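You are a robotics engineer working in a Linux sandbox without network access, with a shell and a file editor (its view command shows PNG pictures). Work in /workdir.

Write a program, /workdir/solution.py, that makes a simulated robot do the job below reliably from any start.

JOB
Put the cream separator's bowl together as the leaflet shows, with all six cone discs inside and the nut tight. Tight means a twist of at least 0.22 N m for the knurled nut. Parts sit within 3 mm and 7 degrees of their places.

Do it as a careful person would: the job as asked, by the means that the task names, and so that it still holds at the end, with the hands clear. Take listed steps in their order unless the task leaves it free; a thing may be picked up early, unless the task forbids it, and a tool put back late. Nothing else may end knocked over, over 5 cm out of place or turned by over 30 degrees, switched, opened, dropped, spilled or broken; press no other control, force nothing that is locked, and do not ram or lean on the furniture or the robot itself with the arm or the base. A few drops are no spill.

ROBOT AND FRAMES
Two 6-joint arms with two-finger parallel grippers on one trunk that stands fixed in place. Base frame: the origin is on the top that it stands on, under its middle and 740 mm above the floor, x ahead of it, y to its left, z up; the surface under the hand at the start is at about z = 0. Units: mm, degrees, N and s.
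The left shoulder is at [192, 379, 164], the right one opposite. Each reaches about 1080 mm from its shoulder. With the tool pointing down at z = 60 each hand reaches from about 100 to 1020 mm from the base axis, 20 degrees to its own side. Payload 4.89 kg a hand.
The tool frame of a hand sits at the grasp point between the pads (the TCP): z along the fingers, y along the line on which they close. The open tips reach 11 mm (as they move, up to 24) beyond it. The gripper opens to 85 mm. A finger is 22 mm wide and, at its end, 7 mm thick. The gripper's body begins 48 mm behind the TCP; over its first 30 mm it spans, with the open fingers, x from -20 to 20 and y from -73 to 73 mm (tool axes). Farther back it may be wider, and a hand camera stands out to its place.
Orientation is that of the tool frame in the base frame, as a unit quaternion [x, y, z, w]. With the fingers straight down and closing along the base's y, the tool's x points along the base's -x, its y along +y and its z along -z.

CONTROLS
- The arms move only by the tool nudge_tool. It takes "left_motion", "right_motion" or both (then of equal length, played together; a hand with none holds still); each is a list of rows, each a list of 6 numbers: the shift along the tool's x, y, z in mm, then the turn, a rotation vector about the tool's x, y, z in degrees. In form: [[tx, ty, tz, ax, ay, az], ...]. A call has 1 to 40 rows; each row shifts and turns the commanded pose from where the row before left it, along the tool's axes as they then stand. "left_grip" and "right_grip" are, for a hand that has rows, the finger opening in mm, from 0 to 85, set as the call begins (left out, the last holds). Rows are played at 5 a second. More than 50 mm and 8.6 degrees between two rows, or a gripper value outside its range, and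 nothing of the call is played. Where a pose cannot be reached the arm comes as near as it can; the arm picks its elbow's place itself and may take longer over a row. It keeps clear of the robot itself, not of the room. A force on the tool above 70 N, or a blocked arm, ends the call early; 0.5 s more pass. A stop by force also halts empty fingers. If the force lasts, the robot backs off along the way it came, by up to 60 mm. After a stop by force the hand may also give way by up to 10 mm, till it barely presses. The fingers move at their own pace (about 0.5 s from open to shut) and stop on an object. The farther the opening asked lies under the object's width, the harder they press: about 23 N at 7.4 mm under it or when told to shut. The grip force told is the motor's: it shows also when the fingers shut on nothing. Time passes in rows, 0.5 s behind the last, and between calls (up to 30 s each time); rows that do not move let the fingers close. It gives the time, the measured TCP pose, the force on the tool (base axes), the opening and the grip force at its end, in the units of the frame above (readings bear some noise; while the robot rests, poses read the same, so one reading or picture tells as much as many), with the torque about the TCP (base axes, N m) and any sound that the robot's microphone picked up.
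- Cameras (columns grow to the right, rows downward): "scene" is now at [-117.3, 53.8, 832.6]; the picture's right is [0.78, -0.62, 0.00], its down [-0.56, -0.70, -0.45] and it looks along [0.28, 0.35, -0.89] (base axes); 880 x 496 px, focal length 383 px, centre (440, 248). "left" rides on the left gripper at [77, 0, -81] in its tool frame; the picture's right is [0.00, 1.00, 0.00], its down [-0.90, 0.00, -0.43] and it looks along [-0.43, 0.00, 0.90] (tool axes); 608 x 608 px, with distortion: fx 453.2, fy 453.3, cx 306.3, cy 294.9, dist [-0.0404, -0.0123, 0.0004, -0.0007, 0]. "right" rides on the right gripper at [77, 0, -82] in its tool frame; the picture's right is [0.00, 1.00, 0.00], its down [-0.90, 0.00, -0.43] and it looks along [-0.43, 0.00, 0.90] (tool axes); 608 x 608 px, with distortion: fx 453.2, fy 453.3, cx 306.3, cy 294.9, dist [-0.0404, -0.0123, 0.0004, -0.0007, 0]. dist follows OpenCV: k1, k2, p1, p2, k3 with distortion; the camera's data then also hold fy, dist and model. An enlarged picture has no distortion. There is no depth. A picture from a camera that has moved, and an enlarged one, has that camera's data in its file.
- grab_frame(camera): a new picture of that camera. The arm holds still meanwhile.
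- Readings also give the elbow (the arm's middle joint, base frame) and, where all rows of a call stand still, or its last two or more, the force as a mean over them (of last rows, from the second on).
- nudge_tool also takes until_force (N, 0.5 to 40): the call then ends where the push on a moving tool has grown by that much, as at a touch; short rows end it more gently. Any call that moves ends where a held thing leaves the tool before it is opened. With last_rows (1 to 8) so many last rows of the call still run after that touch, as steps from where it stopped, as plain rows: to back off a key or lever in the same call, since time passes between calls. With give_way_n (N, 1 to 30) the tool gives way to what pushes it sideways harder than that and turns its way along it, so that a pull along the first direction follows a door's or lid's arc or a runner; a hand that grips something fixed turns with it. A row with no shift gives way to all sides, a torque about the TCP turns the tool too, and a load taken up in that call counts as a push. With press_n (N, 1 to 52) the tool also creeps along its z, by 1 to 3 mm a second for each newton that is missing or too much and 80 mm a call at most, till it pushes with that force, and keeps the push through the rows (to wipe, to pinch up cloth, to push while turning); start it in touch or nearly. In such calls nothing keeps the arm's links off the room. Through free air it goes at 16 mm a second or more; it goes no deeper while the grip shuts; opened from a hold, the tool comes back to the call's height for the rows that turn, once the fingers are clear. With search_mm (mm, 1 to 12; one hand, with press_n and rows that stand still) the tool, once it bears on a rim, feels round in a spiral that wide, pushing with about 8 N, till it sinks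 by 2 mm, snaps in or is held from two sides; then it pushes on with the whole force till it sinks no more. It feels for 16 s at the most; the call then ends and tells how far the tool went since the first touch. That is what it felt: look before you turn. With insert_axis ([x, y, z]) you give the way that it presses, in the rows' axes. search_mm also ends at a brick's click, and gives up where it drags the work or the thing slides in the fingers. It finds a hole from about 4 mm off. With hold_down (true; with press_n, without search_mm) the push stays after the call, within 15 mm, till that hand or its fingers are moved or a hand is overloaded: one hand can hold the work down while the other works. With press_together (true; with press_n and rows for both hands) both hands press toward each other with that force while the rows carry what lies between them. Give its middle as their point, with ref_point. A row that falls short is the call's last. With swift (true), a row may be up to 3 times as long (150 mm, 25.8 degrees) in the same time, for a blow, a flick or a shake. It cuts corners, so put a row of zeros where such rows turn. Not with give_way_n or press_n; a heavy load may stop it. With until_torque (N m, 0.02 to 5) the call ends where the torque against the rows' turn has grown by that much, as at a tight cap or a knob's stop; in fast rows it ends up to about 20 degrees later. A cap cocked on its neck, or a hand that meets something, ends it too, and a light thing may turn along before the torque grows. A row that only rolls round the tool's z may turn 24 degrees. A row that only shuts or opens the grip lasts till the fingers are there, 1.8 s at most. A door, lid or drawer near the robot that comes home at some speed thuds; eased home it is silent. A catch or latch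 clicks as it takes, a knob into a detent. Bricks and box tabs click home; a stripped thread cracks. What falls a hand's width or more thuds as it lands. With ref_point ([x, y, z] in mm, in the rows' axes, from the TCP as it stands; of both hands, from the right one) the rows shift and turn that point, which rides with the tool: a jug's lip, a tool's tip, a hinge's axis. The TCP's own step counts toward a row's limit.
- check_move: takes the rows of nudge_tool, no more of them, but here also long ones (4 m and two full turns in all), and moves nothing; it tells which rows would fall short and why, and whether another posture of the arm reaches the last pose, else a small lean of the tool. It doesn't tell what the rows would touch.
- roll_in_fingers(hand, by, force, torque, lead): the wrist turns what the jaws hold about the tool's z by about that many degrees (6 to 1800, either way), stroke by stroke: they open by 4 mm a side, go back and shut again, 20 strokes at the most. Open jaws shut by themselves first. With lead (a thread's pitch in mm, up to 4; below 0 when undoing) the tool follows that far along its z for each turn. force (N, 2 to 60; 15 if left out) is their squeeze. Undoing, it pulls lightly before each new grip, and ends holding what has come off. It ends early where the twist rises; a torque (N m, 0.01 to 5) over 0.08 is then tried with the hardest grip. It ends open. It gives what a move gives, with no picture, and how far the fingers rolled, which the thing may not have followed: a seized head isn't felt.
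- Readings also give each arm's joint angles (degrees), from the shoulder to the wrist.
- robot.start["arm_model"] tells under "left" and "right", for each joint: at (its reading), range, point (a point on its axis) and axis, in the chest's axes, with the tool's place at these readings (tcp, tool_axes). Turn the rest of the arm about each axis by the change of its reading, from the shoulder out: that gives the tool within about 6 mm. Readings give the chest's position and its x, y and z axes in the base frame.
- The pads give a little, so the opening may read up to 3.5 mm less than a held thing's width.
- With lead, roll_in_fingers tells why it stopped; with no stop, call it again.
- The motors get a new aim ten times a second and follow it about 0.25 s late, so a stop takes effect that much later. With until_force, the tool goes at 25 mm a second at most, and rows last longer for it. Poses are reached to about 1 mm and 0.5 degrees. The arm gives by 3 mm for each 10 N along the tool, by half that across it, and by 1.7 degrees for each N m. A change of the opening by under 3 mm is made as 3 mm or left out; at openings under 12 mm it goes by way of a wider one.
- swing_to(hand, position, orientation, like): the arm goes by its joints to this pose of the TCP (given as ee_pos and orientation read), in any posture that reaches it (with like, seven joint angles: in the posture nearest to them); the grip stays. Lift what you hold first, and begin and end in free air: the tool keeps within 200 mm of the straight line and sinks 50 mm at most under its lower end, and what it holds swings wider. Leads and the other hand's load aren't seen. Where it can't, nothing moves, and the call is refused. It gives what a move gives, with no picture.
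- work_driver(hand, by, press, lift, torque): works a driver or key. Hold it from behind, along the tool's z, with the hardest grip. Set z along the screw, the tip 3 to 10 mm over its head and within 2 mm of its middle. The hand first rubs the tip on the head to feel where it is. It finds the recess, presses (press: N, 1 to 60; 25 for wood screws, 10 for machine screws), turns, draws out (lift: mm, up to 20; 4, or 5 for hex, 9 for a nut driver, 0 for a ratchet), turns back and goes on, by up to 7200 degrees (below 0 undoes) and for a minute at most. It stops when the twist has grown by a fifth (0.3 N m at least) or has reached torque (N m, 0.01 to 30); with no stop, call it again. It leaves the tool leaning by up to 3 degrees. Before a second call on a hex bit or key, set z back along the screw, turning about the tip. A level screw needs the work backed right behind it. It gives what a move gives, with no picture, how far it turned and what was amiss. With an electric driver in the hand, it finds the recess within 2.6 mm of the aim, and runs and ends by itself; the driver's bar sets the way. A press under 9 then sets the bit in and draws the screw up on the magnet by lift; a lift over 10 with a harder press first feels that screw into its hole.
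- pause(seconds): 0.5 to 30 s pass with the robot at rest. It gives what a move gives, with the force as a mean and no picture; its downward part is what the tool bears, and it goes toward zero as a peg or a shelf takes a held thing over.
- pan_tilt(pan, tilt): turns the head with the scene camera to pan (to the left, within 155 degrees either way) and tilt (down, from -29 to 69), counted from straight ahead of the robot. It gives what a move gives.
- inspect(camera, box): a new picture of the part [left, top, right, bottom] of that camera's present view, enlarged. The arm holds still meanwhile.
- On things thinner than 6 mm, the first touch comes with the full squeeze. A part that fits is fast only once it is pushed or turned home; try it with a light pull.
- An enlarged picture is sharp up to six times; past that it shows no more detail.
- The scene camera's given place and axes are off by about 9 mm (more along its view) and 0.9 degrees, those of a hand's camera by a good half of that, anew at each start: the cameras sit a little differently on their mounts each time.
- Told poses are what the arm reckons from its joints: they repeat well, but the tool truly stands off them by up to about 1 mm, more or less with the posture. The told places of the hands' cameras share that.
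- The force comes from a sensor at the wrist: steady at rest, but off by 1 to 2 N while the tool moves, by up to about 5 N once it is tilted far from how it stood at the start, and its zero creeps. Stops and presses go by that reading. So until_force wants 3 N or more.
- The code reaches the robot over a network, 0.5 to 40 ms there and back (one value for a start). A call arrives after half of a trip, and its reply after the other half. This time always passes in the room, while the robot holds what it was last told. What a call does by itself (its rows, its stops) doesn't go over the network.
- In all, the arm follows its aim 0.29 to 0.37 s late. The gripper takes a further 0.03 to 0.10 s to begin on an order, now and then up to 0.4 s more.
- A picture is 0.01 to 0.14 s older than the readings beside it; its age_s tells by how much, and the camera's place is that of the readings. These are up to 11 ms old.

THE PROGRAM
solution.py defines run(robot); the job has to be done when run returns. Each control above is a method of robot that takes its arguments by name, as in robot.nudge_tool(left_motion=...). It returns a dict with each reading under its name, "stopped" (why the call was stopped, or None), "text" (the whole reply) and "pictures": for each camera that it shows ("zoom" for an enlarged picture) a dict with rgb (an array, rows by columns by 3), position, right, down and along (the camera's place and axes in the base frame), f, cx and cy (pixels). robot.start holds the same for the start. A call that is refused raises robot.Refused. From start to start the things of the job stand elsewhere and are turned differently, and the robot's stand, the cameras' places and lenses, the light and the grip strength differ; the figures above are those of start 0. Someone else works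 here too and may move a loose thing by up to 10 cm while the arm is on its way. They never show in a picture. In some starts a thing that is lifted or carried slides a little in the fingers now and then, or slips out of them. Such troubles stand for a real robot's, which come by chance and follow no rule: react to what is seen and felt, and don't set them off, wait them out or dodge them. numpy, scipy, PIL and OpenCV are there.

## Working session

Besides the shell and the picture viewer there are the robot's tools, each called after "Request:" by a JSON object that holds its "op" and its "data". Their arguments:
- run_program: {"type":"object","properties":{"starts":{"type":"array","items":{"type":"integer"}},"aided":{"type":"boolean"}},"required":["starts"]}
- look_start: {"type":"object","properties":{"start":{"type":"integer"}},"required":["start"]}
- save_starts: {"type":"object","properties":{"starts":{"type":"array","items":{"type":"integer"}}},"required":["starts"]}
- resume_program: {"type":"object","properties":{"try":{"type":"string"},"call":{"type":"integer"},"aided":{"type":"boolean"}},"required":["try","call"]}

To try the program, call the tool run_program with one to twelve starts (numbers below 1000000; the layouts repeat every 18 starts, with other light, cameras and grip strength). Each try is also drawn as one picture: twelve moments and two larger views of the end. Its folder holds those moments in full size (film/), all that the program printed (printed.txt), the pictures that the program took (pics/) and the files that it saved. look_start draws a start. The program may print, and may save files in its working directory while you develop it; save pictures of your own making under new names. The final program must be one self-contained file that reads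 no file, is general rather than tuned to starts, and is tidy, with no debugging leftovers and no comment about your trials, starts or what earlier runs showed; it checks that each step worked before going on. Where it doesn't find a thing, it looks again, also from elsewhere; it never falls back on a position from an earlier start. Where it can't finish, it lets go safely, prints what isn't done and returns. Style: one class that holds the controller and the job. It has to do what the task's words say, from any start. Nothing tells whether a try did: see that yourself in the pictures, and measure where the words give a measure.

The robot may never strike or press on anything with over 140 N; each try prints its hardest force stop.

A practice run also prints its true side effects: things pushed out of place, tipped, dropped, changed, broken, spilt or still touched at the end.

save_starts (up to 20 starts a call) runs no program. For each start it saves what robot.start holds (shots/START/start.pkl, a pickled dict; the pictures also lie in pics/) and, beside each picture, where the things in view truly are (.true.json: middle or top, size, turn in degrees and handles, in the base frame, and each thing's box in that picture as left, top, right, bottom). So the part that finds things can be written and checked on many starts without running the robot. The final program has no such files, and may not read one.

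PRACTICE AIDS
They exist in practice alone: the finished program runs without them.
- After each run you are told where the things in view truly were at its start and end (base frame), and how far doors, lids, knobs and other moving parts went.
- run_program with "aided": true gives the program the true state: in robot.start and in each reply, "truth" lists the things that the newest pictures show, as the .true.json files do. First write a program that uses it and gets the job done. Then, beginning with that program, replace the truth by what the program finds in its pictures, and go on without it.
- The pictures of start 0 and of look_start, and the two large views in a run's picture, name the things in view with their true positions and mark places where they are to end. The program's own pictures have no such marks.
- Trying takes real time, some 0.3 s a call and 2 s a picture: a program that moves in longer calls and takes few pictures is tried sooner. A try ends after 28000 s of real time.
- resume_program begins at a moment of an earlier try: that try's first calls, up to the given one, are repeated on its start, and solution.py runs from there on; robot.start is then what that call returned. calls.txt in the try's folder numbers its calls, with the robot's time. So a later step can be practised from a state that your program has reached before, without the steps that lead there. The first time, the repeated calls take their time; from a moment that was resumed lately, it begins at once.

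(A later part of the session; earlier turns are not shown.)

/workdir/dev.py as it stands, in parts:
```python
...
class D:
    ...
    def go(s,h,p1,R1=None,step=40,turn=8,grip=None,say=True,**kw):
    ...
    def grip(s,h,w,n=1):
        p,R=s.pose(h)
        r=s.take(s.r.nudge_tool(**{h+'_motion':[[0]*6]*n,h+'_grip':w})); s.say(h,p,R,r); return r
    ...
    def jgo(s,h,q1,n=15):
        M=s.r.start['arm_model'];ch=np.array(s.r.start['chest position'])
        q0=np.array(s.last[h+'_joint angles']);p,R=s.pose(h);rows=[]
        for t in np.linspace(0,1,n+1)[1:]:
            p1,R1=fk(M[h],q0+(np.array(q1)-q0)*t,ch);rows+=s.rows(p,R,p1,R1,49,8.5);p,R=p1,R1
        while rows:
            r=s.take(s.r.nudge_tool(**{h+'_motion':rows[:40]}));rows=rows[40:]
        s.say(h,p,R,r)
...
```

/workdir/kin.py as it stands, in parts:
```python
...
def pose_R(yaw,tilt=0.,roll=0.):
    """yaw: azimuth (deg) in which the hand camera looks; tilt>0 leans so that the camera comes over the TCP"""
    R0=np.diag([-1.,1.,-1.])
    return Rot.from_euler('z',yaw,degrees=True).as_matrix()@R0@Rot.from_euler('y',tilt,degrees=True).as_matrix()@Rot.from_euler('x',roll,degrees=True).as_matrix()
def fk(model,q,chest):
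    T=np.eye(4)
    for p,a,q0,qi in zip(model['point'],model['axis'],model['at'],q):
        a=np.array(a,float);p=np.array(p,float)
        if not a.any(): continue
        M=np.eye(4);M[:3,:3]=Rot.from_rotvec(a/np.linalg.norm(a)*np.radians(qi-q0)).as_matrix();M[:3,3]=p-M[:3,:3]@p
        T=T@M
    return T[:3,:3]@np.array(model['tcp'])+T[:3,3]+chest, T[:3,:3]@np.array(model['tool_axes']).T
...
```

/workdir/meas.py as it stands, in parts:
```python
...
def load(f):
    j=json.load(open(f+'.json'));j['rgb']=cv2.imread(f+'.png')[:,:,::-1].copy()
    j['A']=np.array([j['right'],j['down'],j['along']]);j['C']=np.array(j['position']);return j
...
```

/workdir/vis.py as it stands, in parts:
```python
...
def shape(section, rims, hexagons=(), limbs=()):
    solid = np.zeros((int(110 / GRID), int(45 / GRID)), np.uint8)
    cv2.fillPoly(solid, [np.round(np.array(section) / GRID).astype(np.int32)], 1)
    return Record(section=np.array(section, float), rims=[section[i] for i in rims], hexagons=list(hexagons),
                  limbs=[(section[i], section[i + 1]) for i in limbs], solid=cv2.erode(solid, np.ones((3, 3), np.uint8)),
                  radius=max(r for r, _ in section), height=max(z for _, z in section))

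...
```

View /workdir/pics/g.png

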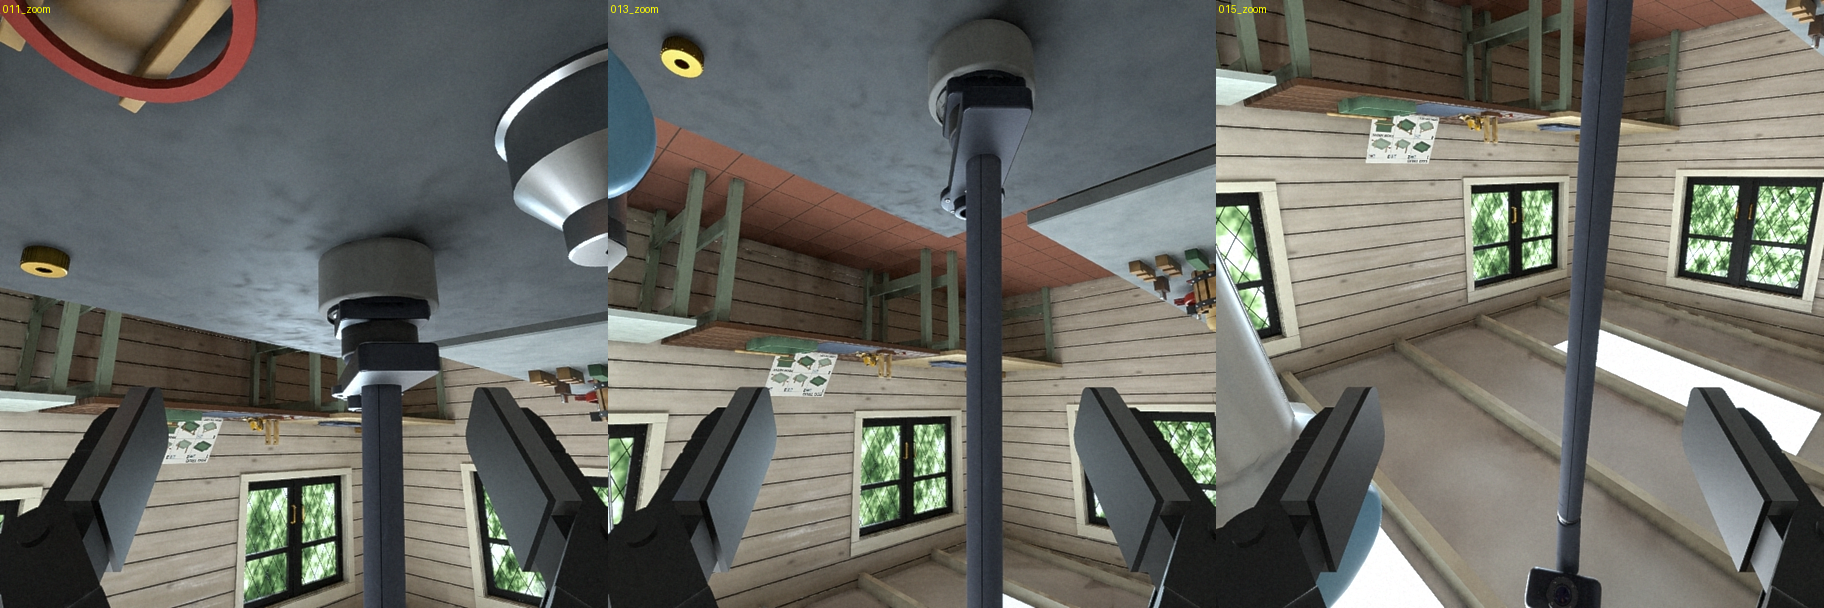

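View /workdir/runs/014_start34/film.png

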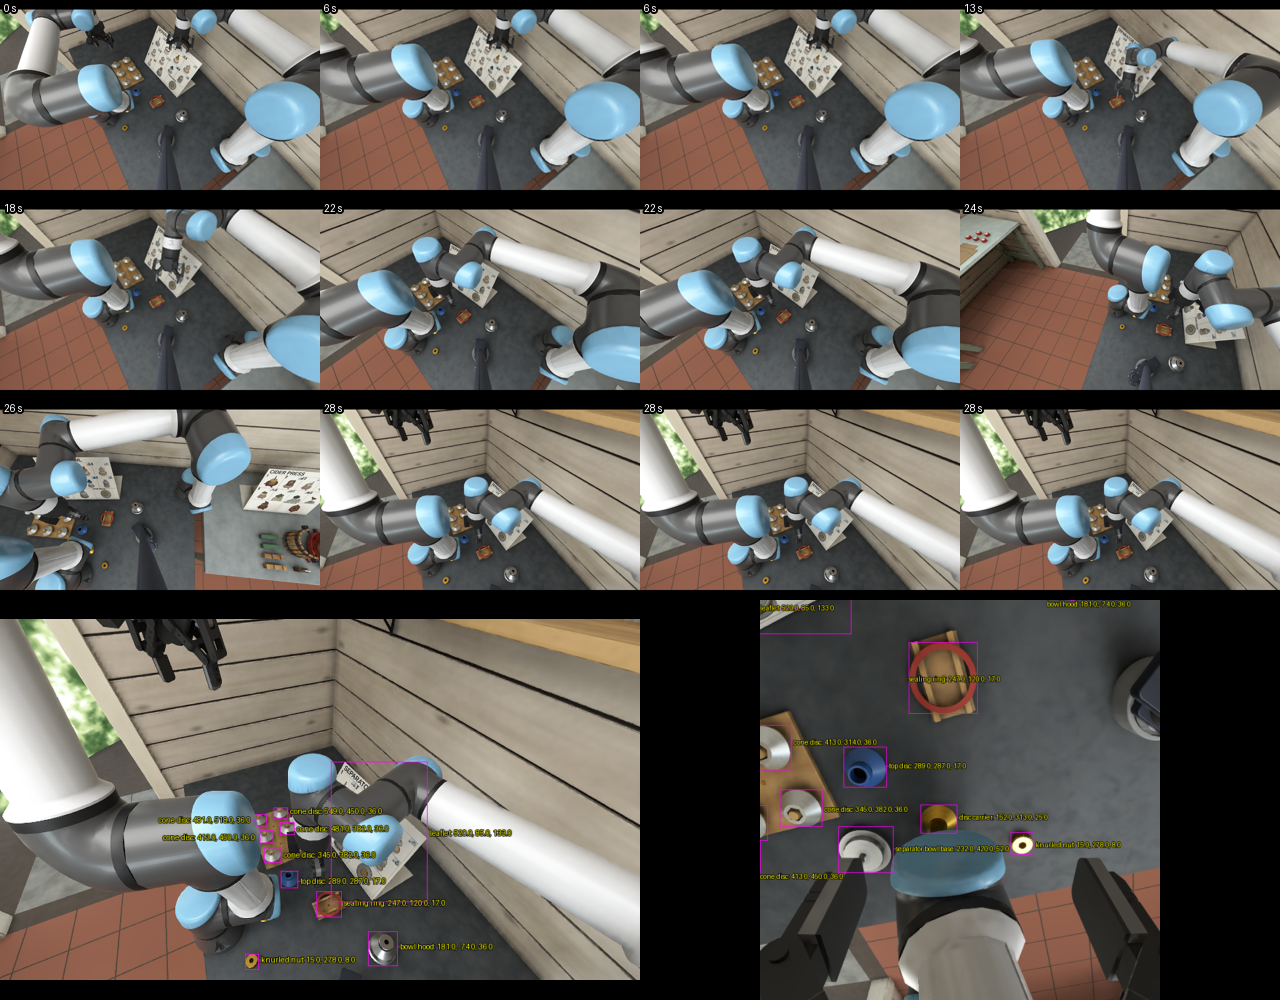

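```bash
cd /workdir
mkdir -p src; cat > src/p1_geo.py <<'E'
"""Puts a cream separator's bowl together with two arms: ring, carrier, six discs, top disc, hood and nut.

The parts are found by fitting their edges to the pictures. Each one is measured again in the fingers, set on the
spindle under a force guard and checked in its seat. Moves are planned round the room with a model of both arms.
Units are mm, degrees and N; poses are 4x4 matrices in the base frame.
"""
from types import SimpleNamespace as Record

import cv2
import numpy as np
from scipy.optimize import least_squares
from scipy.sparse.csgraph import dijkstra
from scipy.spatial.distance import cdist
from scipy.spatial.transform import Rotation

# ------------------------------------------------------------------------------------------------------ geometry

UP = np.array([0.0, 0.0, 1.0])


def frame(position=(0, 0, 0), turn=(0, 0, 0)):
    """A pose from a position and a rotation vector."""
    pose = np.eye(4)
    pose[:3, :3] = Rotation.from_rotvec(turn, degrees=True).as_matrix()
    pose[:3, 3] = position
    return pose


def upright(position, yaw=0.0):
    return frame(position, (0, 0, yaw))


def raised(pose, height):
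    return frame(height * UP) @ pose


def apply(pose, points):
    return points @ pose[:3, :3].T + pose[:3, 3]


def inverse(pose):
    return np.linalg.inv(pose)


def turn_of(pose):
    return Rotation.from_matrix(pose[:3, :3]).as_rotvec(degrees=True)


def yaw_of(pose):
    return np.degrees(np.arctan2(pose[1, 0], pose[0, 0]))


def lean_of(pose):
    return np.degrees(np.arccos(np.clip(pose[2, 2], -1, 1)))


def apart(first, second):
    """The level distance between two poses."""
    return np.linalg.norm(first[:2, 3] - second[:2, 3])


def heading(degrees):
    """Level unit vectors for these azimuths."""
    angle = np.radians(degrees)
    return np.stack([np.cos(angle), np.sin(angle), 0 * angle], axis=-1)


def unit(vectors):
    return vectors / (np.linalg.norm(vectors, axis=-1, keepdims=True) + 1e-12)


def wrap(angle, period=360.0):
    return (angle + period / 2) % period - period / 2


def grid(*axes):
    """Every combination of the values along the axes, one to a row."""
    return np.stack(np.meshgrid(*axes, indexing='ij'), axis=-1).reshape(-1, len(axes)).astype(float)


E
cat > src/p3_arm.py <<'E'
# ------------------------------------------------------------------------------------------------------ the arms

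HANDS = ('right', 'left')
SIDE = {'right': 1.0, 'left': -1.0}
OTHER = {'right': 'left', 'left': 'right'}
SHOULDER = {hand: np.array([60.0, -420.0 * SIDE[hand], 164.0]) for hand in HANDS}
UPPER_ARM, FOREARM, WRIST_OFFSET, WRIST_LINK, HAND_LENGTH = 425.0, 392.0, 134.0, 100.0, 242.0
JOINT_LOW = np.array([-166.0, -90.0, 14.0, -60.0, 30.0, -168.0])
JOINT_HIGH = np.array([166.0, 105.0, 158.0, 265.0, 150.0, 168.0])
JOINT_LEVER = np.array([9.0, 9.0, 7.0, 4.0, 4.0, 1.5])   # about how many mm the hand goes for a degree
CAMERA_MOUNT = frame((77, 0, -81.4), (0, -25.5, 0)) @ frame(turn=(0, 0, 90))

# Standing cylinders (x, y, radius, top) round the head's mast and the arms' columns.
MAST = [(0, 0, 50, 50), (-10, 0, 56, 120), (0, 0, 18, 900)]
COLUMN = {hand: [(*SHOULDER[hand][:2], 76, 100), (*SHOULDER[hand][:2], 64, 235)] for hand in HANDS}

# Where the groups begin in the list of an arm's spheres.
FOREARM_FROM, WRIST_FROM, HAND_FROM, FINGERS_FROM = 16, 24, 38, 42


def pointing_down(position, yaw, tilt=0.0):
    """A tool pose whose camera looks toward the azimuth yaw; tilt leans the camera over the fingertips."""
    return upright(position, yaw) @ frame(turn=(0, 180 + tilt, 0))


def linkage(hand, joints):
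    """The joints' places and axes and the tool's poses, for rows of six joint angles."""
    swing, lift, bend, pitch, roll, spin = np.radians(np.atleast_2d(joints)).T[:, :, None]
    out = heading(np.degrees(SIDE[hand] * swing[:, 0]))
    inward = SIDE[hand] * np.cross(UP, out)
    elbow = SHOULDER[hand] + UPPER_ARM * (np.sin(lift) * out + np.cos(lift) * UP)
    wrist = elbow + FOREARM * (np.sin(lift + bend) * out + np.cos(lift + bend) * UP)
    droop = lift + bend - pitch
    link = np.cos(droop) * out - np.sin(droop) * UP
    z = np.cos(roll) * inward - np.sin(roll) * (np.sin(droop) * out + np.cos(droop) * UP)
    x = -np.cos(spin) * link - SIDE[hand] * np.sin(spin) * np.cross(z, link)
    knuckle = wrist + WRIST_OFFSET * inward + WRIST_LINK * link
    tool = np.tile(np.eye(4), (len(out), 1, 1))
    tool[:, :3] = np.stack([x, np.cross(z, x), z, knuckle + HAND_LENGTH * z], axis=-1)
    return Record(inward=inward, elbow=elbow, wrist=wrist, link=link, knuckle=knuckle, tool=tool,
                  reach=((knuckle - SHOULDER[hand]) * out).sum(axis=1))


def joints_for(hand, tool):
    """The elbow-up joint angles that reach a tool pose, or NaNs."""
    x, y, z, position = tool[:3].T
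    knuckle = position - HAND_LENGTH * z - SHOULDER[hand]
    with np.errstate(invalid='ignore'):
        swing = SIDE[hand] * np.arctan2(knuckle[1], knuckle[0]) - np.arcsin(WRIST_OFFSET / np.hypot(*knuckle[:2]))
        out = heading(np.degrees(SIDE[hand] * swing))
        inward = SIDE[hand] * np.cross(UP, out)
        link = unit(SIDE[hand] * np.cross(z, inward))
        wrist = knuckle - WRIST_LINK * link
        ahead, above = wrist @ out, wrist[2]
        bend = np.arccos((ahead ** 2 + above ** 2 - UPPER_ARM ** 2 - FOREARM ** 2) / (2 * UPPER_ARM * FOREARM))
        lift = np.arctan2(ahead, above) - np.arctan2(FOREARM * np.sin(bend), UPPER_ARM + FOREARM * np.cos(bend))
        pitch = lift + bend - np.arctan2(-link[2], link @ out)
        spin = SIDE[hand] * np.arctan2(y @ link, -x @ link)
        return np.degrees([swing, lift, bend, pitch, np.arccos(z @ inward), spin])


def hand_spheres(opening, load=()):
    """Spheres (x, y, z, radius) in the tool frame: camera and side box, then palm, fingers and the load's."""
    half, tip = opening / 2, tip_reach(opening)
    fingers = [(x, side * y, z, radius) for side in (-1, 1) for x, y, z, radius in (
        (-6, half + 3, tip - 5, 7), (6, half + 3, tip - 5, 7), (0, half + 7, tip - 22, 14),
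        (0, half + 10, tip - 44, 19), (0, 30 + half / 2, -66, 23))]
    return np.array([(80, 0, -92, 27), (52, 0, -104, 18), (-40, 0, -80, 25), (-40, 0, -105, 25), (0, 0, -76, 32),
                     *fingers, *load], float)


def arm_spheres(hand, joints, on_hand):
    """Centres (a row of them for each row of joint angles) and radii of spheres that enclose an arm with room."""
    arm = linkage(hand, joints)
    shoulder, inward, z = SHOULDER[hand], arm.inward, arm.tool[:, :3, 2]
    outer_wrist = arm.wrist + WRIST_OFFSET * inward
    links = [(shoulder + 110 * inward, shoulder + 160 * inward, 2, 68),
             (shoulder + 138 * inward, arm.elbow + 138 * inward, 10, 62),
             (arm.elbow + 160 * inward, arm.elbow + 10 * inward, 4, 70),
             (0.9 * arm.elbow + 0.1 * arm.wrist + 7 * inward, arm.wrist + 7 * inward, 8, 54),
             (arm.wrist - 25 * inward, outer_wrist, 5, 52),
             (outer_wrist - 25 * arm.link, arm.knuckle, 4, 52),
             (arm.knuckle - 25 * z, arm.knuckle + 135 * z, 5, 48)]
    centres = [np.linspace(start, end, count, axis=1) for start, end, count, _ in links]
    centres.append(on_hand[:, :3] @ arm.tool[:, :3, :3].transpose(0, 2, 1) + arm.tool[:, None, :3, 3])
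    radii = [np.full(count, radius) for _, _, count, radius in links] + [on_hand[:, 3]]
    return np.concatenate(centres, axis=1), np.concatenate(radii)


def gap_to_spheres(centres, others, radii):
    return (cdist(centres.reshape(-1, 3), others) - radii).min(axis=1).reshape(centres.shape[:-1])


def gap_to_cylinders(centres, cylinders):
    cylinders = np.array(cylinders, float).reshape(-1, 4)
    flat = centres.reshape(-1, 3)
    beside, above = cdist(flat[:, :2], cylinders[:, :2]) - cylinders[:, 2], flat[:, 2:] - cylinders[:, 3]
    gaps = np.hypot(beside.clip(0), above.clip(0)) + np.maximum(beside, above).clip(None, 0)
    return gaps.min(axis=1, initial=1e3).reshape(centres.shape[:-1])


def gap_to_itself(centres, radii):
    """For each sphere of the wrist and hand, the gap to the links that it can fold against."""
    gaps = np.full(centres.shape[:2], 1e3)
    for first, links in ((WRIST_FROM + 9, slice(0, FOREARM_FROM - 4)), (HAND_FROM, slice(0, WRIST_FROM))):
        between = np.linalg.norm(centres[:, first:, None] - centres[:, None, links], axis=3) - radii[links] + 8
        gaps[:, first:] = between.min(axis=2)
    return gaps


def rows_between(start, end, stride=45.0, twist=8.0):
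    """Rows for nudge_tool that take the tool along the straight line between two poses."""
    change = inverse(start) @ end
    turn = turn_of(change)
    count = int(np.ceil(max(np.linalg.norm(change[:3, 3]) / stride, np.linalg.norm(turn) / twist, 1e-3)))
    return [[*(frame(turn=-turn * index / count)[:3, :3] @ change[:3, 3] / count).tolist(), *(turn / count).tolist()]
            for index in range(count)]


E
cat > t5.py <<'E'
exec(open('/workdir/src/p1_geo.py').read())
def tip_reach(opening): return np.sqrt(57.0 ** 2 - (opening / 2 - 5) ** 2) - 32
exec(open('/workdir/src/p3_arm.py').read())
if __name__=='__main__':
    from geo import load
    import kin
    for s in range(18):
        d=load(s)
        for h in HANDS:
            q=np.delete(d[h+'_joint angles'],2);T=linkage(h,q).tool[0]
            R=Rotation.from_quat(d[h+'_orientation']).as_matrix()
            e=T[:3,3]-d[h+'_ee_pos'],Rotation.from_matrix(R.T@T[:3,:3]).as_rotvec(degrees=True),joints_for(h,T)-q
            if max(abs(x).max() for x in e)>1: print(s,h,e)
    for h in HANDS:
        q=np.array([40,20,90,70,60,33.]);T=linkage(h,q).tool[0];print(kin.fk(d['arm_model'][h],np.insert(q,2,0),[0,0,164])[0]-T[:3,3],abs(kin.fk(d['arm_model'][h],np.insert(q,2,0),[0,0,164])[1]-T[:3,:3]).max(),joints_for(h,T))
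    print(abs(pointing_down((0,0,0),30,20)[:3,:3]-kin.pose_R(30,20)).max(), arm_spheres('left',q,hand_spheres(85))[0].shape)
E
python3 t5.py
cat > solution.py <<'E'
import sys,pickle,re
sys.path.insert(0,'/workdir')
from dev import D,pose_R
from t5 import *
def run(robot):
    d=D(robot);d.quiet=1
    q=robot.start['left_joint angles']
    d.jgo('left',[q[0],-12,0,30,18,90,0]); d.jgo('left',[-160,-12,0,30,18,90,0])
    rng=np.random.default_rng(0);out=[]
    def pose(h):
        p,R=d.pose(h);T=np.eye(4);T[:3,:3]=R;T[:3,3]=p;return T
    def probe(h,n,gen):
        T0=pose(h);qo=np.delete(d.last[OTHER[h]+'_joint angles'],2)
        for i in range(n):
            A,B=gen()
            if np.isnan(joints_for(h,A)).any() or np.isnan(joints_for(h,B)).any(): continue
            row=lambda a,b:[*(inverse(a)@b)[:3,3].tolist(),*turn_of(inverse(a)@b).tolist()]
            t=robot.check_move(**{h+'_motion':[row(T0,A),row(A,B)]})['text']
            out.append((h,T0,A,B,qo,t))
    d.go('right',[300,0,300],pose_R(60))
    def near(c,r0,r1,yaw0,az0,az1):
        def gen():
            az=rng.uniform(az0,az1);z=rng.choice([25,40,60,100,150,250,350]);yaw=yaw0+rng.uniform(-120,120)
            return pointing_down(np.array([*c,z])+r1*heading(az),yaw),pointing_down(np.array([*c,z])+r0*heading(az),yaw)
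        return gen
    probe('right',120,near((0,0),20,260,60,-30,70))
    probe('right',80,near((60,420),20,260,60,-110,-20))
    d.go('right',[420,-250,350],pose_R(20))
    d.jgo('left',[-60,-12,0,30,18,90,0]);d.jgo('left',[50,-12,0,30,18,90,0]);d.go('left',[250,150,300],pose_R(-50))
    probe('left',120,near((0,0),20,240,-70,10,130))
    probe('left',80,near((60,420),150,400,-60,-110,0))
    probe('left',60,near((420,-250),20,330,-50,70,170))
    pickle.dump(out,open('probe.pkl','wb'))
E
```

```text
16 left (array([ 0.2, -0.3,  0.2]), array([0. , 0. , 0.1]), array([-215.4,   84.1,   29.3,  113.4,    0. , -215.4]))
[-0.1 -0.  -0. ] 0.0001177652752601295 [40. 20. 90. 70. 60. 33.]
[-0.   0.   0.1] 0.00013582868329478637 [40. 20. 90. 70. 60. 33.]
3.3306690738754696e-16 (1, 53, 3)
```

Request:
{"op": "run_program", "data": {"starts": [28]}}

```text
start 28: the program ran to its end; ended at 31 s after 462 calls; force stops 0; side effects: none; picture: runs/015_start28/film.png
truly, at the start (base frame, mm): separator bowl base middle [273.0, 19.0, 52.0], turned 5.0 degrees; cone disc middle [224.0, 164.0, 36.0], turned -90.0 degrees; cone disc middle [224.0, 260.0, 36.0], turned -79.0 degrees; cone disc middle [320.0, 164.0, 36.0], turned -57.0 degrees; cone disc middle [320.0, 260.0, 36.0], turned -46.0 degrees; cone disc middle [320.0, 356.0, 36.0], turned -35.0 degrees; disc carrier middle [184.0, -111.0, 25.0], turned 48.0 degrees; top disc middle [139.0, 38.0, 17.0], turned -113.0 degrees; sealing ring middle [340.0, -90.0, 17.0], turned -90.0 degrees; bowl hood middle [372.0, -333.0, 36.0], turned 42.0 degrees; knurled nut middle [282.0, -205.0, 8.0], turned 55.0 degrees; leaflet middle [575.0, 122.0, 133.0], turned -76.0 degrees
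truly, at the end (base frame, mm): separator bowl base middle [273.0, 19.0, 52.0], turned 5.0 degrees; cone disc middle [224.0, 164.0, 36.0], turned -90.0 degrees; cone disc middle [224.0, 260.0, 36.0], turned -79.0 degrees; cone disc middle [224.0, 356.0, 36.0], turned -68.0 degrees; cone disc middle [320.0, 164.0, 36.0], turned -57.0 degrees; cone disc middle [320.0, 260.0, 36.0], turned -46.0 degrees; cone disc middle [320.0, 356.0, 36.0], turned -35.0 degrees; disc carrier middle [184.0, -111.0, 25.0], turned 48.0 degrees; top disc middle [139.0, 38.0, 17.0], turned -113.0 degrees; sealing ring middle [340.0, -90.0, 17.0], turned -90.0 degrees; bowl hood middle [372.0, -333.0, 36.0], turned 42.0 degrees; knurled nut middle [282.0, -205.0, 8.0], turned 55.0 degrees; leaflet middle [575.0, 122.0, 133.0], turned -76.0 degrees
```

```bash
cd /workdir; cat > t6.py <<'E'
from t5 import *
import pickle,re,collections
np.set_printoptions(precision=0,suppress=True,linewidth=200)
P=pickle.load(open('runs/015_start28/probe.pkl','rb'))
cnt=collections.Counter();res=collections.defaultdict(list)
for h,T0,A,B,qo,t in P:
    m=re.search(r'\(row (\d): ([^;]*); short by ([\d.]+) mm',t)
    cnt[(h,m.group(1),m.group(2)) if m else t[:60]]+=1
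    if not m or m.group(1)!='2': continue
    T=B.copy();T[:3,3]+=unit(A[:3,3]-B[:3,3])*float(m.group(3))
    q=joints_for(h,T)
    c,r=arm_spheres(h,q,hand_spheres(85));co,ro=arm_spheres(OTHER[h],qo,hand_spheres(85))
    g={'mast':gap_to_cylinders(c,MAST)-r,'col':gap_to_cylinders(c,COLUMN[OTHER[h]])-r,'arm':gap_to_spheres(c,co[0],ro)-r,'self':gap_to_itself(c,r)-r}
    o=gap_to_cylinders(c,COLUMN[h])-r;o[:,:WRIST_FROM]=999;g['own']=o
    k=min(g,key=lambda k:g[k].min())
    res[h,m.group(2),k].append((round(g[k].min()),int(g[k].argmin()),round(T[2,3]),round(float(m.group(3))),T[:2,3].round().tolist()))
for k in cnt: print(k,cnt[k])
for k,v in res.items():
    v.sort(reverse=True);print(k,len(v),np.percentile([x[0] for x in v],[0,25,50,75,100]),v[:8])
E
python3 t6.py
```

```text
('right', '2', "the arm would meet the robot's body") 112
every row is in reach 57
('right', '2', 'the arm would meet the other arm') 51
('right', '1', "the arm would meet the robot's body") 4
('left', '2', "the arm would meet the robot's body") 132
('left', '1', "the arm would meet the robot's body") 46
('left', '2', 'joint 6 at its end (1 is at the shoulder)') 2
('left', '2', 'the arm would meet the other arm') 50
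('left', '1', 'the arm would meet the other arm') 1
('right', "the arm would meet the robot's body", 'mast') 100 [-58. -36. -25. -12.  21.] [(21, 12, 40, 150, [170.0, 291.0]), (9, 12, 60, 123, [165.0, 323.0]), (6, 12, 40, 114, [151.0, 321.0]), (3, 12, 60, 138, [188.0, 327.0]), (-2, 12, 60, 121, [174.0, 337.0]), (-5, 52, 60, 57, [76.0, -10.0]), (-5, 52, 60, 50, [70.0, 1.0]), (-5, 52, 40, 84, [94.0, 44.0])]
('right', 'the arm would meet the other arm', 'col') 37 [-30.  -8.   2.  10.  18.] [(18, 52, 100, 129, [113.0, 281.0]), (17, 52, 100, 128, [68.0, 272.0]), (16, 52, 150, 132, [176.0, 321.0]), (15, 40, 60, 114, [129.0, 305.0]), (14, 52, 100, 118, [51.0, 282.0]), (12, 52, 150, 126, [126.0, 290.0]), (12, 51, 60, 111, [135.0, 313.0]), (11, 40, 60, 113, [104.0, 295.0])]
('right', 'the arm would meet the other arm', 'arm') 11 [-16. -14. -10.  -6.  -1.] [(-1, 33, 250, 71, [77.0, 331.0]), (-4, 33, 250, 166, [234.0, 354.0]), (-5, 33, 250, 161, [220.0, 335.0]), (-8, 33, 250, 18, [60.0, 382.0]), (-10, 33, 250, 146, [195.0, 323.0]), (-10, 33, 250, 146, [194.0, 322.0]), (-10, 33, 250, 70, [88.0, 335.0]), (-14, 33, 250, 124, [160.0, 316.0])]
('right', 'the arm would meet the other arm', 'mast') 3 [-16. -14. -13. -12. -11.] [(-11, 12, 40, 115, [171.0, 343.0]), (-13, 12, 25, 153, [211.0, 335.0]), (-16, 12, 100, 120, [191.0, 371.0])]
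('right', "the arm would meet the robot's body", 'col') 12 [ 9. 12. 16. 24. 29.] [(29, 52, 25, 159, [151.0, 266.0]), (28, 52, 25, 156, [139.0, 263.0]), (25, 47, 40, 144, [83.0, 258.0]), (24, 47, 40, 151, [106.0, 255.0]), (21, 38, 25, 137, [53.0, 263.0]), (18, 52, 40, 147, [97.0, 257.0]), (15, 51, 60, 140, [36.0, 262.0]), (15, 47, 40, 135, [45.0, 266.0])]
('left', "the arm would meet the robot's body", 'mast') 77 [-46. -25. -17. -10.  48.] [(48, 12, 250, 39, [248.0, 399.0]), (44, 47, 350, 98, [-70.0, 95.0]), (42, 47, 350, 103, [-79.0, 94.0]), (27, 52, 350, 84, [-47.0, 93.0]), (22, 40, 250, 74, [-58.0, 74.0]), (17, 49, 150, 89, [-68.0, 85.0]), (17, 43, 150, 81, [-54.0, 86.0]), (17, 43, 150, 78, [-49.0, 85.0])]
('left', "the arm would meet the robot's body", 'self') 26 [ 5. 16. 24. 30. 32.] [(32, 46, 150, 59, [232.0, 301.0]), (32, 43, 250, 16, [220.0, 375.0]), (31, 47, 100, 61, [263.0, 361.0]), (31, 47, 100, 61, [141.0, 225.0]), (31, 47, 100, 61, [72.0, 209.0]), (31, 46, 150, 55, [198.0, 269.0]), (30, 46, 150, 55, [256.0, 359.0]), (29, 46, 150, 52, [177.0, 256.0])]
('left', "the arm would meet the robot's body", 'own') 29 [ 7.  7.  8. 16. 20.] [(20, 38, 150, 40, [101.0, 235.0]), (19, 25, 60, 79, [262.0, 311.0]), (18, 25, 60, 78, [215.0, 253.0]), (16, 25, 60, 69, [278.0, 405.0]), (16, 25, 60, 69, [268.0, 351.0]), (16, 25, 60, 69, [217.0, 268.0]), (16, 25, 60, 68, [258.0, 328.0]), (16, 25, 60, 68, [256.0, 324.0])]
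('left', 'joint 6 at its end (1 is at the shoulder)', 'self') 1 [127. 127. 127. 127. 127.] [(127, 41, 350, 46, [218.0, 304.0])]
('left', 'joint 6 at its end (1 is at the shoulder)', 'own') 1 [56. 56. 56. 56. 56.] [(56, 25, 100, 74, [266.0, 332.0])]
('left', 'the arm would meet the other arm', 'arm') 50 [-30. -10.  -7.  -5.   0.] [(0, 33, 40, 54, [443.0, -180.0]), (0, 33, 40, 35, [367.0, -234.0]), (-1, 33, 40, 54, [440.0, -179.0]), (-2, 33, 40, 55, [437.0, -177.0]), (-2, 33, 40, 40, [365.0, -226.0]), (-3, 33, 40, 57, [432.0, -174.0]), (-4, 33, 60, 76, [369.0, -168.0]), (-4, 33, 40, 61, [412.0, -169.0])]
```

```bash
cd /workdir; cat > solution.py <<'E'
import sys,pickle,re
sys.path.insert(0,'/workdir')
from dev import D,pose_R
from t5 import *
def run(robot):
    d=D(robot);d.quiet=1
    q=robot.start['left_joint angles']
    d.jgo('left',[q[0],-12,0,30,18,90,0]); d.jgo('left',[-160,-12,0,30,18,90,0])
    out=[]
    def pose(h):
        p,R=d.pose(h);T=np.eye(4);T[:3,:3]=R;T[:3,3]=p;return T
    def probe(h,c,az,z,yaw,tilt,r1,w,tag):
        T0=pose(h);qo=np.delete(d.last[OTHER[h]+'_joint angles'],2)
        A,B=pointing_down(np.array([*c,z])+r1*heading(az),yaw,tilt),pointing_down(np.array([*c,z])+10*heading(az),yaw,tilt)
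        M=pointing_down(np.array([*c,max(z,200)])+r1*heading(az),(yaw+yaw0)/2,tilt)
        row=lambda a,b:[*(inverse(a)@b)[:3,3].tolist(),*turn_of(inverse(a)@b).tolist()]
        t=robot.check_move(**{h+'_motion':[row(T0,M),row(M,A),row(A,B)]})['text']
        m=re.search(r'\(row (\d): ([^;]*); short by ([\d.]+) mm',t)
        out.append((h,tag,w,az,z,yaw,tilt,A,B,qo,t))
        return ('%3.0f%s'%(10+float(m.group(3)),m.group(2)[-2]) if m.group(1)=='3' else 'row'+m.group(1)) if m else ' ok '
    yaw0=90
    d.go('right',[250,100,300],pose_R(90))
    for w in (30,85):
        d.grip('right',w)
        for az in(-30,-60,-90):
            for z in (26,47,100,200):
                print('col',w,az,z,[probe('right',(60,420),az,z,az+180+y,0,260,w,'col') for y in(-135,-90,0,90)],[probe('right',(60,420),az,z,az+180,t,260,w,'col') for t in(-15,-30)])
    d.go('right',[420,-250,350],pose_R(20))
    d.jgo('left',[-60,-12,0,30,18,90,0]);d.jgo('left',[50,-12,0,30,18,90,0]);d.go('left',[200,100,300],pose_R(-70))
    yaw0=-70
    for w in (44,85):
        d.grip('left',w)
        for az in(0,45,80,105):
            for z in (26,100,200,300,400):
                print('mast',w,az,z,[probe('left',(0,0),az,z,az-180+y,0,190,w,'mast') for y in(-90,0,90,150)],[probe('left',(0,0),az,z,az-180,t,190,w,'mast') for t in(-15,-30)])
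    pickle.dump(out,open('probe.pkl','wb'))
E
```

```text
(no output)
```

Request:
{"op": "run_program", "data": {"starts": [28], "aided": true}}

```text
start 28: the program ran to its end; ended at 37 s after 395 calls; force stops 0; side effects: none; picture: runs/016_start28/film.png
truly, at the start (base frame, mm): separator bowl base middle [273.0, 19.0, 52.0], turned 5.0 degrees; cone disc middle [224.0, 164.0, 36.0], turned -90.0 degrees; cone disc middle [224.0, 260.0, 36.0], turned -79.0 degrees; cone disc middle [320.0, 164.0, 36.0], turned -57.0 degrees; cone disc middle [320.0, 260.0, 36.0], turned -46.0 degrees; cone disc middle [320.0, 356.0, 36.0], turned -35.0 degrees; disc carrier middle [184.0, -111.0, 25.0], turned 48.0 degrees; top disc middle [139.0, 38.0, 17.0], turned -113.0 degrees; sealing ring middle [340.0, -90.0, 17.0], turned -90.0 degrees; bowl hood middle [372.0, -333.0, 36.0], turned 42.0 degrees; knurled nut middle [282.0, -205.0, 8.0], turned 55.0 degrees; leaflet middle [575.0, 122.0, 133.0], turned -76.0 degrees
truly, at the end (base frame, mm): separator bowl base middle [273.0, 19.0, 52.0], turned 5.0 degrees; cone disc middle [224.0, 164.0, 36.0], turned -90.0 degrees; cone disc middle [224.0, 260.0, 36.0], turned -79.0 degrees; cone disc middle [224.0, 356.0, 36.0], turned -68.0 degrees; cone disc middle [320.0, 164.0, 36.0], turned -57.0 degrees; cone disc middle [320.0, 260.0, 36.0], turned -46.0 degrees; cone disc middle [320.0, 356.0, 36.0], turned -35.0 degrees; disc carrier middle [184.0, -111.0, 25.0], turned 48.0 degrees; top disc middle [139.0, 38.0, 17.0], turned -113.0 degrees; sealing ring middle [340.0, -90.0, 17.0], turned -90.0 degrees; bowl hood middle [372.0, -333.0, 36.0], turned 42.0 degrees; knurled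 nut middle [282.0, -205.0, 8.0], turned 55.0 degrees; leaflet middle [575.0, 122.0, 133.0], turned -76.0 degrees
, ' 69d', ' 52d'] [' 42d', ' 47d']
mast 44 0 200 ['row2', ' 30d', ' 45d', ' 17d'] [' ok ', ' ok ']
mast 44 0 300 ['row2', ' ok ', ' 21d', ' ok '] [' ok ', ' ok ']
mast 44 0 400 ['row2', ' ok ', ' ok ', ' ok '] [' ok ', ' ok ']
mast 44 45 26 ['103d', ' 70d', '103d', ' 77d'] [' 61d', ' 61d']
mast 44 45 100 [' 75d', ' 59d', ' 75d', ' 77d'] [' 41d', ' 45d']
mast 44 45 200 [' 49d', ' 35d', ' 49d', ' 75d'] [' 20d', ' 24d']
mast 44 45 300 [' ok ', ' ok ', ' ok ', ' 54d'] [' ok ', ' ok ']
mast 44 45 400 [' ok ', ' ok ', ' ok ', ' 27d'] [' ok ', ' ok ']
mast 44 80 26 ['row2', 'row2', 'row2', 'row2'] ['row2', 'row1']
mast 44 80 100 [' 83d', ' 69d', ' 83d', '101d'] ['row2', 'row1']
mast 44 80 200 [' 56d', ' 30d', ' 56d', ' 99d'] [' 32d', 'row1']
mast 44 80 300 [' 18d', ' 24d', ' 21d', ' 80d'] [' 23d', 'row1']
mast 44 80 400 [' ok ', ' ok ', ' 17d', ' ok '] [' ok ', 'row1']
mast 44 105 26 ['103d', ' 76d', '103d', ' 87d'] ['row2', 'row2']
mast 44 105 100 [' 92d', ' 79d', ' 92d', '113d'] [' 55d', 'row2']
mast 44 105 200 [' 70d', ' 45d', ' 70d', '120d'] [' 42d', ' 47d']
mast 44 105 300 [' 49d', ' 52d', ' 52d', '113d'] [' 42d', ' 45d']
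mast 44 105 400 [' ok ', ' 38d', ' 59d', ' ok '] [' 16d', ' ok ']
mast 85 0 26 ['row2', ' 70d', '111d', ' 76d'] [' 45d', ' 45d']
mast 85 0 100 ['row2', ' 54d', ' 85d', ' 45d'] [' 27d', ' ok ']
mast 85 0 200 ['row2', ' 30d', ' 61d', ' ok '] [' ok ', ' ok ']
mast 85 0 300 ['row2', ' ok ', ' 37d', ' ok '] [' ok ', ' ok ']
mast 85 0 400 ['row2', ' ok ', ' ok ', ' ok '] [' ok ', ' ok ']
mast 85 45 26 ['110d', ' 70d', '110d', ' 75d'] [' 46d', ' 45d']
mast 85 45 100 [' 87d', ' 59d', ' 87d', ' 77d'] [' 34d', ' ok ']
mast 85 45 200 [' 66d', ' 35d', ' 66d', ' 75d'] [' ok ', ' ok ']
mast 85 45 300 [' ok ', ' ok ', ' ok ', ' 54d'] [' ok ', ' ok ']
mast 85 45 400 [' ok ', ' ok ', ' ok ', ' 27d'] [' ok ', ' ok ']
mast 85 80 26 ['row2', 'row2', 'row2', 'row2'] ['row2', 'row1']
mast 85 80 100 [' 93d', ' 69d', ' 92d', '101d'] ['row2', 'row1']
mast 85 80 200 [' 65d', ' 31d', ' 68d', ' 99d'] [' 18d', 'row1']
mast 85 80 300 [' 18d', ' 24d', ' 21d', ' 80d'] [' 25d', 'row1']
mast 85 80 400 [' ok ', ' 17d', ' 17d', ' ok '] [' ok ', 'row1']
mast 85 105 26 ['110d', ' 76d', '110d', ' 87d'] ['row2', 'row2']
mast 85 105 100 [' 97d', ' 79d', ' 97d', '113d'] [' 55d', 'row2']
mast 85 105 200 [' 83d', ' 48d', ' 83d', '120d'] [' 34d', ' 30d']
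mast 85 105 300 [' 49d', ' 52d', ' 52d', '113d'] [' 47d', ' 48d']
mast 85 105 400 [' ok ', ' 54d', ' 59d', ' 16d'] [' 44d', ' 40d']
```

```bash
cd /workdir; tr -d "'," < runs/016_start28/printed.txt
```

```text
col 30 -30 26 [140d 155d 134r row2] [110r 108d]
col 30 -30 47 [132r 146d 134r row2] [115d 121d]
col 30 -30 100 [134r 146r 134r 146r] [109r 104d]
col 30 -30 200 [109r 114r  91r 112r] [ 97r 102r]
col 30 -60 26 [147d 161d 133r 161d] [114d 113d]
col 30 -60 47 [143d 151d 133r 151d] [119d 126d]
col 30 -60 100 [125r 143r 126r 143r] [101r 107d]
col 30 -60 200 [ 99r 104r  85r 104r] [ 89r  93r]
col 30 -90 26 [142d 158d 131r 158d] [112d 230d]
col 30 -90 47 [135r 149d 131r 149d] [117d 212d]
col 30 -90 100 [122r 141r 124r 141r] [106d 108d]
col 30 -90 200 [ 96r  98r  83r  98r] [ 87r  90r]
col 85 -30 26 [153d 174d 134r row2] [106r 105d]
col 85 -30 47 [138r 155d 134r row2] [110r 110d]
col 85 -30 100 [135r 155r 134r 155r] [109r  83r]
col 85 -30 200 [122r 134r  87r 132r] [ 89r  90r]
col 85 -60 26 [151d 179d 133r 179d] [104d  97d]
col 85 -60 47 [143d 163d 133r 163d] [109r 102d]
col 85 -60 100 [129r 153r 126r 153r] [100r  74r]
col 85 -60 200 [113r 124r  76r 124r] [ 79r  79r]
col 85 -90 26 [155d 175d 131r 175d] [105d 230d]
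col 85 -90 47 [139d 161d 131r 161d] [109r 212d]
col 85 -90 100 [127r 153r 124r 153r] [ 96r  69r]
col 85 -90 200 [106r 120r  69r 120r] [ 70r  69r]
mast 44 0 26 [row2  70d 103d  78d] [ 61d  61d]
mast 44 0 100 [row2  54d  69d  52d] [ 42d  47d]
mast 44 0 200 [row2  30d  45d  17d] [ ok   ok ]
mast 44 0 300 [row2  ok   21d  ok ] [ ok   ok ]
mast 44 0 400 [row2  ok   ok   ok ] [ ok   ok ]
mast 44 45 26 [103d  70d 103d  77d] [ 61d  61d]
mast 44 45 100 [ 75d  59d  75d  77d] [ 41d  45d]
mast 44 45 200 [ 49d  35d  49d  75d] [ 20d  24d]
mast 44 45 300 [ ok   ok   ok   54d] [ ok   ok ]
mast 44 45 400 [ ok   ok   ok   27d] [ ok   ok ]
mast 44 80 26 [row2 row2 row2 row2] [row2 row1]
mast 44 80 100 [ 83d  69d  83d 101d] [row2 row1]
mast 44 80 200 [ 56d  30d  56d  99d] [ 32d row1]
mast 44 80 300 [ 18d  24d  21d  80d] [ 23d row1]
mast 44 80 400 [ ok   ok   17d  ok ] [ ok  row1]
mast 44 105 26 [103d  76d 103d  87d] [row2 row2]
mast 44 105 100 [ 92d  79d  92d 113d] [ 55d row2]
mast 44 105 200 [ 70d  45d  70d 120d] [ 42d  47d]
mast 44 105 300 [ 49d  52d  52d 113d] [ 42d  45d]
mast 44 105 400 [ ok   38d  59d  ok ] [ 16d  ok ]
mast 85 0 26 [row2  70d 111d  76d] [ 45d  45d]
mast 85 0 100 [row2  54d  85d  45d] [ 27d  ok ]
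mast 85 0 200 [row2  30d  61d  ok ] [ ok   ok ]
mast 85 0 300 [row2  ok   37d  ok ] [ ok   ok ]
mast 85 0 400 [row2  ok   ok   ok ] [ ok   ok ]
mast 85 45 26 [110d  70d 110d  75d] [ 46d  45d]
mast 85 45 100 [ 87d  59d  87d  77d] [ 34d  ok ]
mast 85 45 200 [ 66d  35d  66d  75d] [ ok   ok ]
mast 85 45 300 [ ok   ok   ok   54d] [ ok   ok ]
mast 85 45 400 [ ok   ok   ok   27d] [ ok   ok ]
mast 85 80 26 [row2 row2 row2 row2] [row2 row1]
mast 85 80 100 [ 93d  69d  92d 101d] [row2 row1]
mast 85 80 200 [ 65d  31d  68d  99d] [ 18d row1]
mast 85 80 300 [ 18d  24d  21d  80d] [ 25d row1]
mast 85 80 400 [ ok   17d  17d  ok ] [ ok  row1]
mast 85 105 26 [110d  76d 110d  87d] [row2 row2]
mast 85 105 100 [ 97d  79d  97d 113d] [ 55d row2]
mast 85 105 200 [ 83d  48d  83d 120d] [ 34d  30d]
mast 85 105 300 [ 49d  52d  52d 113d] [ 47d  48d]
mast 85 105 400 [ ok   54d  59d  16d] [ 44d  40d]
```

```bash
cd /workdir; python3 - <<'E'
import re
s=open('src/p3_arm.py').read()
a=s.index('# Standing cylinders');b=s.index('# Where the groups')
s=s[:a]+'''# What the robot keeps its arms off: standing cylinders (x, y, radius, top), and spheres up the head's mast.
MAST_FOOT = [(0, 0, 62, 45), (0, 0, 45, 125)]
MAST = np.vstack([np.linspace((0, 0, 110, 24), (-160, 0, 800, 22), 28), [(-140, 0, 830, 90)]])
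COLUMN = {hand: [(*SHOULDER[hand][:2], radius, top) for radius, top in ((106, 60), (72, 200), (56, 235))]
          for hand in HANDS}

'''+s[b:]
open('src/p3_arm.py','w').write(s)
E
cat > t6.py <<'E'
from t5 import *
import pickle,re,collections
np.set_printoptions(precision=0,suppress=True,linewidth=200)
P=[(h,A,B,qo,t,85,'2') for h,T0,A,B,qo,t in pickle.load(open('runs/015_start28/probe.pkl','rb'))]
P+=[(h,A,B,qo,t,w,'3') for h,tag,w,az,z,yaw,tilt,A,B,qo,t in pickle.load(open('runs/016_start28/probe.pkl','rb'))]
res=collections.defaultdict(list)
for h,A,B,qo,t,w,row in P:
    m=re.search(r'\(row (\d): ([^;]*); short by ([\d.]+) mm',t)
    if not m or m.group(1)!=row or 'joint' in m.group(2): continue
    T=B.copy();T[:3,3]+=unit(A[:3,3]-B[:3,3])*float(m.group(3))
    q=joints_for(h,T)
    c,r=arm_spheres(h,q,hand_spheres(w));co,ro=arm_spheres(OTHER[h],qo,hand_spheres(85))
    g={'foot':gap_to_cylinders(c,MAST_FOOT)-r,'mast':gap_to_spheres(c,MAST[:,:3],MAST[:,3])-r,'col':gap_to_cylinders(c,COLUMN[OTHER[h]])-r,'arm':gap_to_spheres(c,co[0],ro)-r,'self':gap_to_itself(c,r)-r}
    o=gap_to_cylinders(c,COLUMN[h])-r;o[:,:WRIST_FROM]=999;g['own']=o
    k=min(g,key=lambda k:g[k].min());i=int(g[k].argmin())
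    res[k,'arm' if i<HAND_FROM else 'cam' if i<40 else 'box' if i<42 else 'fing'].append((round(g[k].min()),i,round(c[0,i,2]),w,m.group(2)[-4:]))
for k,v in sorted(res.items()):
    v.sort(reverse=True);print(k,len(v),np.percentile([x[0] for x in v],[0,25,50,75,100]),v[:5],v[-2:])
E
python3 t6.py
```

```text
('arm', 'arm') 62 [-24. -10.  -6.  -4.   4.] [(4, 33, 467, 85, ' arm'), (2, 33, 467, 30, ' arm'), (1, 33, 467, 30, ' arm'), (1, 33, 467, 30, ' arm'), (0, 33, 307, 85, ' arm')] [(-20, 32, 492, 85, ' arm'), (-24, 32, 592, 85, ' arm')]
('arm', 'box') 3 [-26. -20. -14. -10.  -7.] [(-7, 41, 355, 85, ' arm'), (-14, 41, 355, 85, ' arm'), (-26, 40, 430, 85, ' arm')] [(-14, 41, 355, 85, ' arm'), (-26, 40, 430, 85, ' arm')]
('arm', 'cam') 1 [-16. -16. -16. -16. -16.] [(-16, 39, 354, 85, ' arm')] [(-16, 39, 354, 85, ' arm')]
('arm', 'fing') 1 [-30. -30. -30. -30. -30.] [(-30, 47, 416, 85, ' arm')] [(-30, 47, 416, 85, ' arm')]
('col', 'box') 51 [-24. -11.  -6.  -4.   0.] [(0, 40, 140, 85, ' arm'), (0, 40, 120, 85, ' arm'), (-1, 40, 120, 85, ' arm'), (-2, 40, 230, 85, ' arm'), (-3, 40, 180, 85, ' arm')] [(-23, 40, 189, 85, ' arm'), (-24, 40, 230, 85, ' arm')]
('col', 'cam') 12 [-19.  -9.  -5.  -2.   2.] [(2, 38, 132, 85, ' arm'), (1, 38, 192, 85, ' arm'), (0, 38, 117, 85, ' arm'), (-2, 38, 192, 85, ' arm'), (-3, 38, 242, 85, ' arm')] [(-13, 38, 192, 30, ' arm'), (-19, 38, 242, 85, ' arm')]
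('col', 'fing') 127 [-18.  -5.  -1.   5.  15.] [(15, 48, 198, 85, ' arm'), (14, 48, 196, 85, ' arm'), (13, 52, 166, 30, ' arm'), (13, 47, 166, 30, ' arm'), (13, 44, 80, 30, 'body')] [(-15, 50, 58, 85, 'body'), (-18, 48, 12, 30, 'body')]
('foot', 'box') 27 [-40. -35. -30. -22. -10.] [(-10, 40, 140, 85, 'body'), (-10, 40, 140, 85, 'body'), (-13, 40, 105, 85, 'body'), (-16, 40, 120, 85, 'body'), (-17, 40, 120, 85, 'body')] [(-40, 40, 106, 44, 'body'), (-40, 40, 106, 44, 'body')]
('foot', 'cam') 17 [-35. -32. -28. -20. -12.] [(-12, 38, 132, 85, 'body'), (-20, 38, 132, 85, 'body'), (-20, 38, 132, 85, 'body'), (-20, 38, 132, 85, 'body'), (-20, 38, 132, 85, 'body')] [(-35, 38, 117, 85, 'body'), (-35, 38, 117, 85, 'body')]
('foot', 'fing') 88 [-23. -16. -12. -10.  -3.] [(-3, 51, 133, 85, 'body'), (-4, 52, 126, 85, 'body'), (-4, 51, 122, 44, 'body'), (-4, 47, 126, 85, 'body'), (-4, 46, 122, 44, 'body')] [(-22, 45, 111, 85, 'body'), (-23, 45, 111, 85, 'body')]
('mast', 'arm') 18 [-23. -19. -14. -12.   5.] [(5, 12, 367, 85, 'body'), (-5, 12, 406, 85, 'body'), (-10, 37, 307, 44, 'body'), (-10, 29, 282, 85, 'body'), (-11, 37, 357, 85, 'body')] [(-23, 29, 196, 85, 'body'), (-23, 29, 196, 30, 'body')]
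('mast', 'box') 50 [-22. -15. -12.  -9.  -1.] [(-1, 40, 289, 85, 'body'), (-4, 41, 255, 85, 'body'), (-5, 40, 288, 44, 'body'), (-6, 40, 288, 44, 'body'), (-7, 40, 330, 85, 'body')] [(-18, 40, 140, 85, 'body'), (-22, 40, 188, 85, 'body')]
('mast', 'cam') 49 [-19. -16. -15. -13.  -5.] [(-5, 38, 192, 85, 'body'), (-5, 38, 192, 44, 'body'), (-6, 38, 152, 85, 'body'), (-9, 38, 192, 85, 'body'), (-9, 38, 192, 44, 'body')] [(-19, 38, 242, 85, 'body'), (-19, 38, 192, 85, 'body')]
('mast', 'fing') 69 [-11.  -7.  -5.  -2.   2.] [(2, 47, 216, 85, 'body'), (2, 47, 216, 85, 'body'), (1, 47, 416, 85, 'body'), (1, 46, 183, 85, 'body'), (0, 52, 416, 85, 'body')] [(-11, 47, 366, 85, 'body'), (-11, 47, 316, 85, 'body')]
('own', 'arm') 25 [12. 12. 15. 17. 18.] [(18, 25, 302, 85, 'body'), (18, 25, 302, 85, 'body'), (18, 25, 302, 85, 'body'), (17, 25, 302, 85, 'body'), (17, 25, 302, 85, 'body')] [(12, 25, 282, 85, 'body'), (12, 25, 282, 85, 'body')]
('self', 'box') 6 [22. 22. 22. 23. 23.] [(23, 40, 180, 85, 'body'), (23, 40, 180, 85, 'body'), (22, 40, 180, 85, 'body'), (22, 40, 180, 85, 'body'), (22, 40, 180, 85, 'body')] [(22, 40, 180, 85, 'body'), (22, 40, 180, 85, 'body')]
('self', 'cam') 10 [ 5. 10. 12. 16. 21.] [(21, 38, 152, 85, 'body'), (20, 38, 152, 85, 'body'), (16, 38, 242, 85, 'body'), (14, 38, 242, 85, 'body'), (12, 38, 242, 85, 'body')] [(9, 38, 192, 85, 'body'), (5, 38, 192, 85, 'body')]
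('self', 'fing') 13 [21. 27. 29. 31. 32.] [(32, 46, 183, 85, 'body'), (31, 47, 166, 85, 'body'), (31, 47, 166, 85, 'body'), (31, 47, 166, 85, 'body'), (31, 46, 183, 85, 'body')] [(24, 44, 244, 85, 'body'), (21, 46, 183, 85, 'body')]
```

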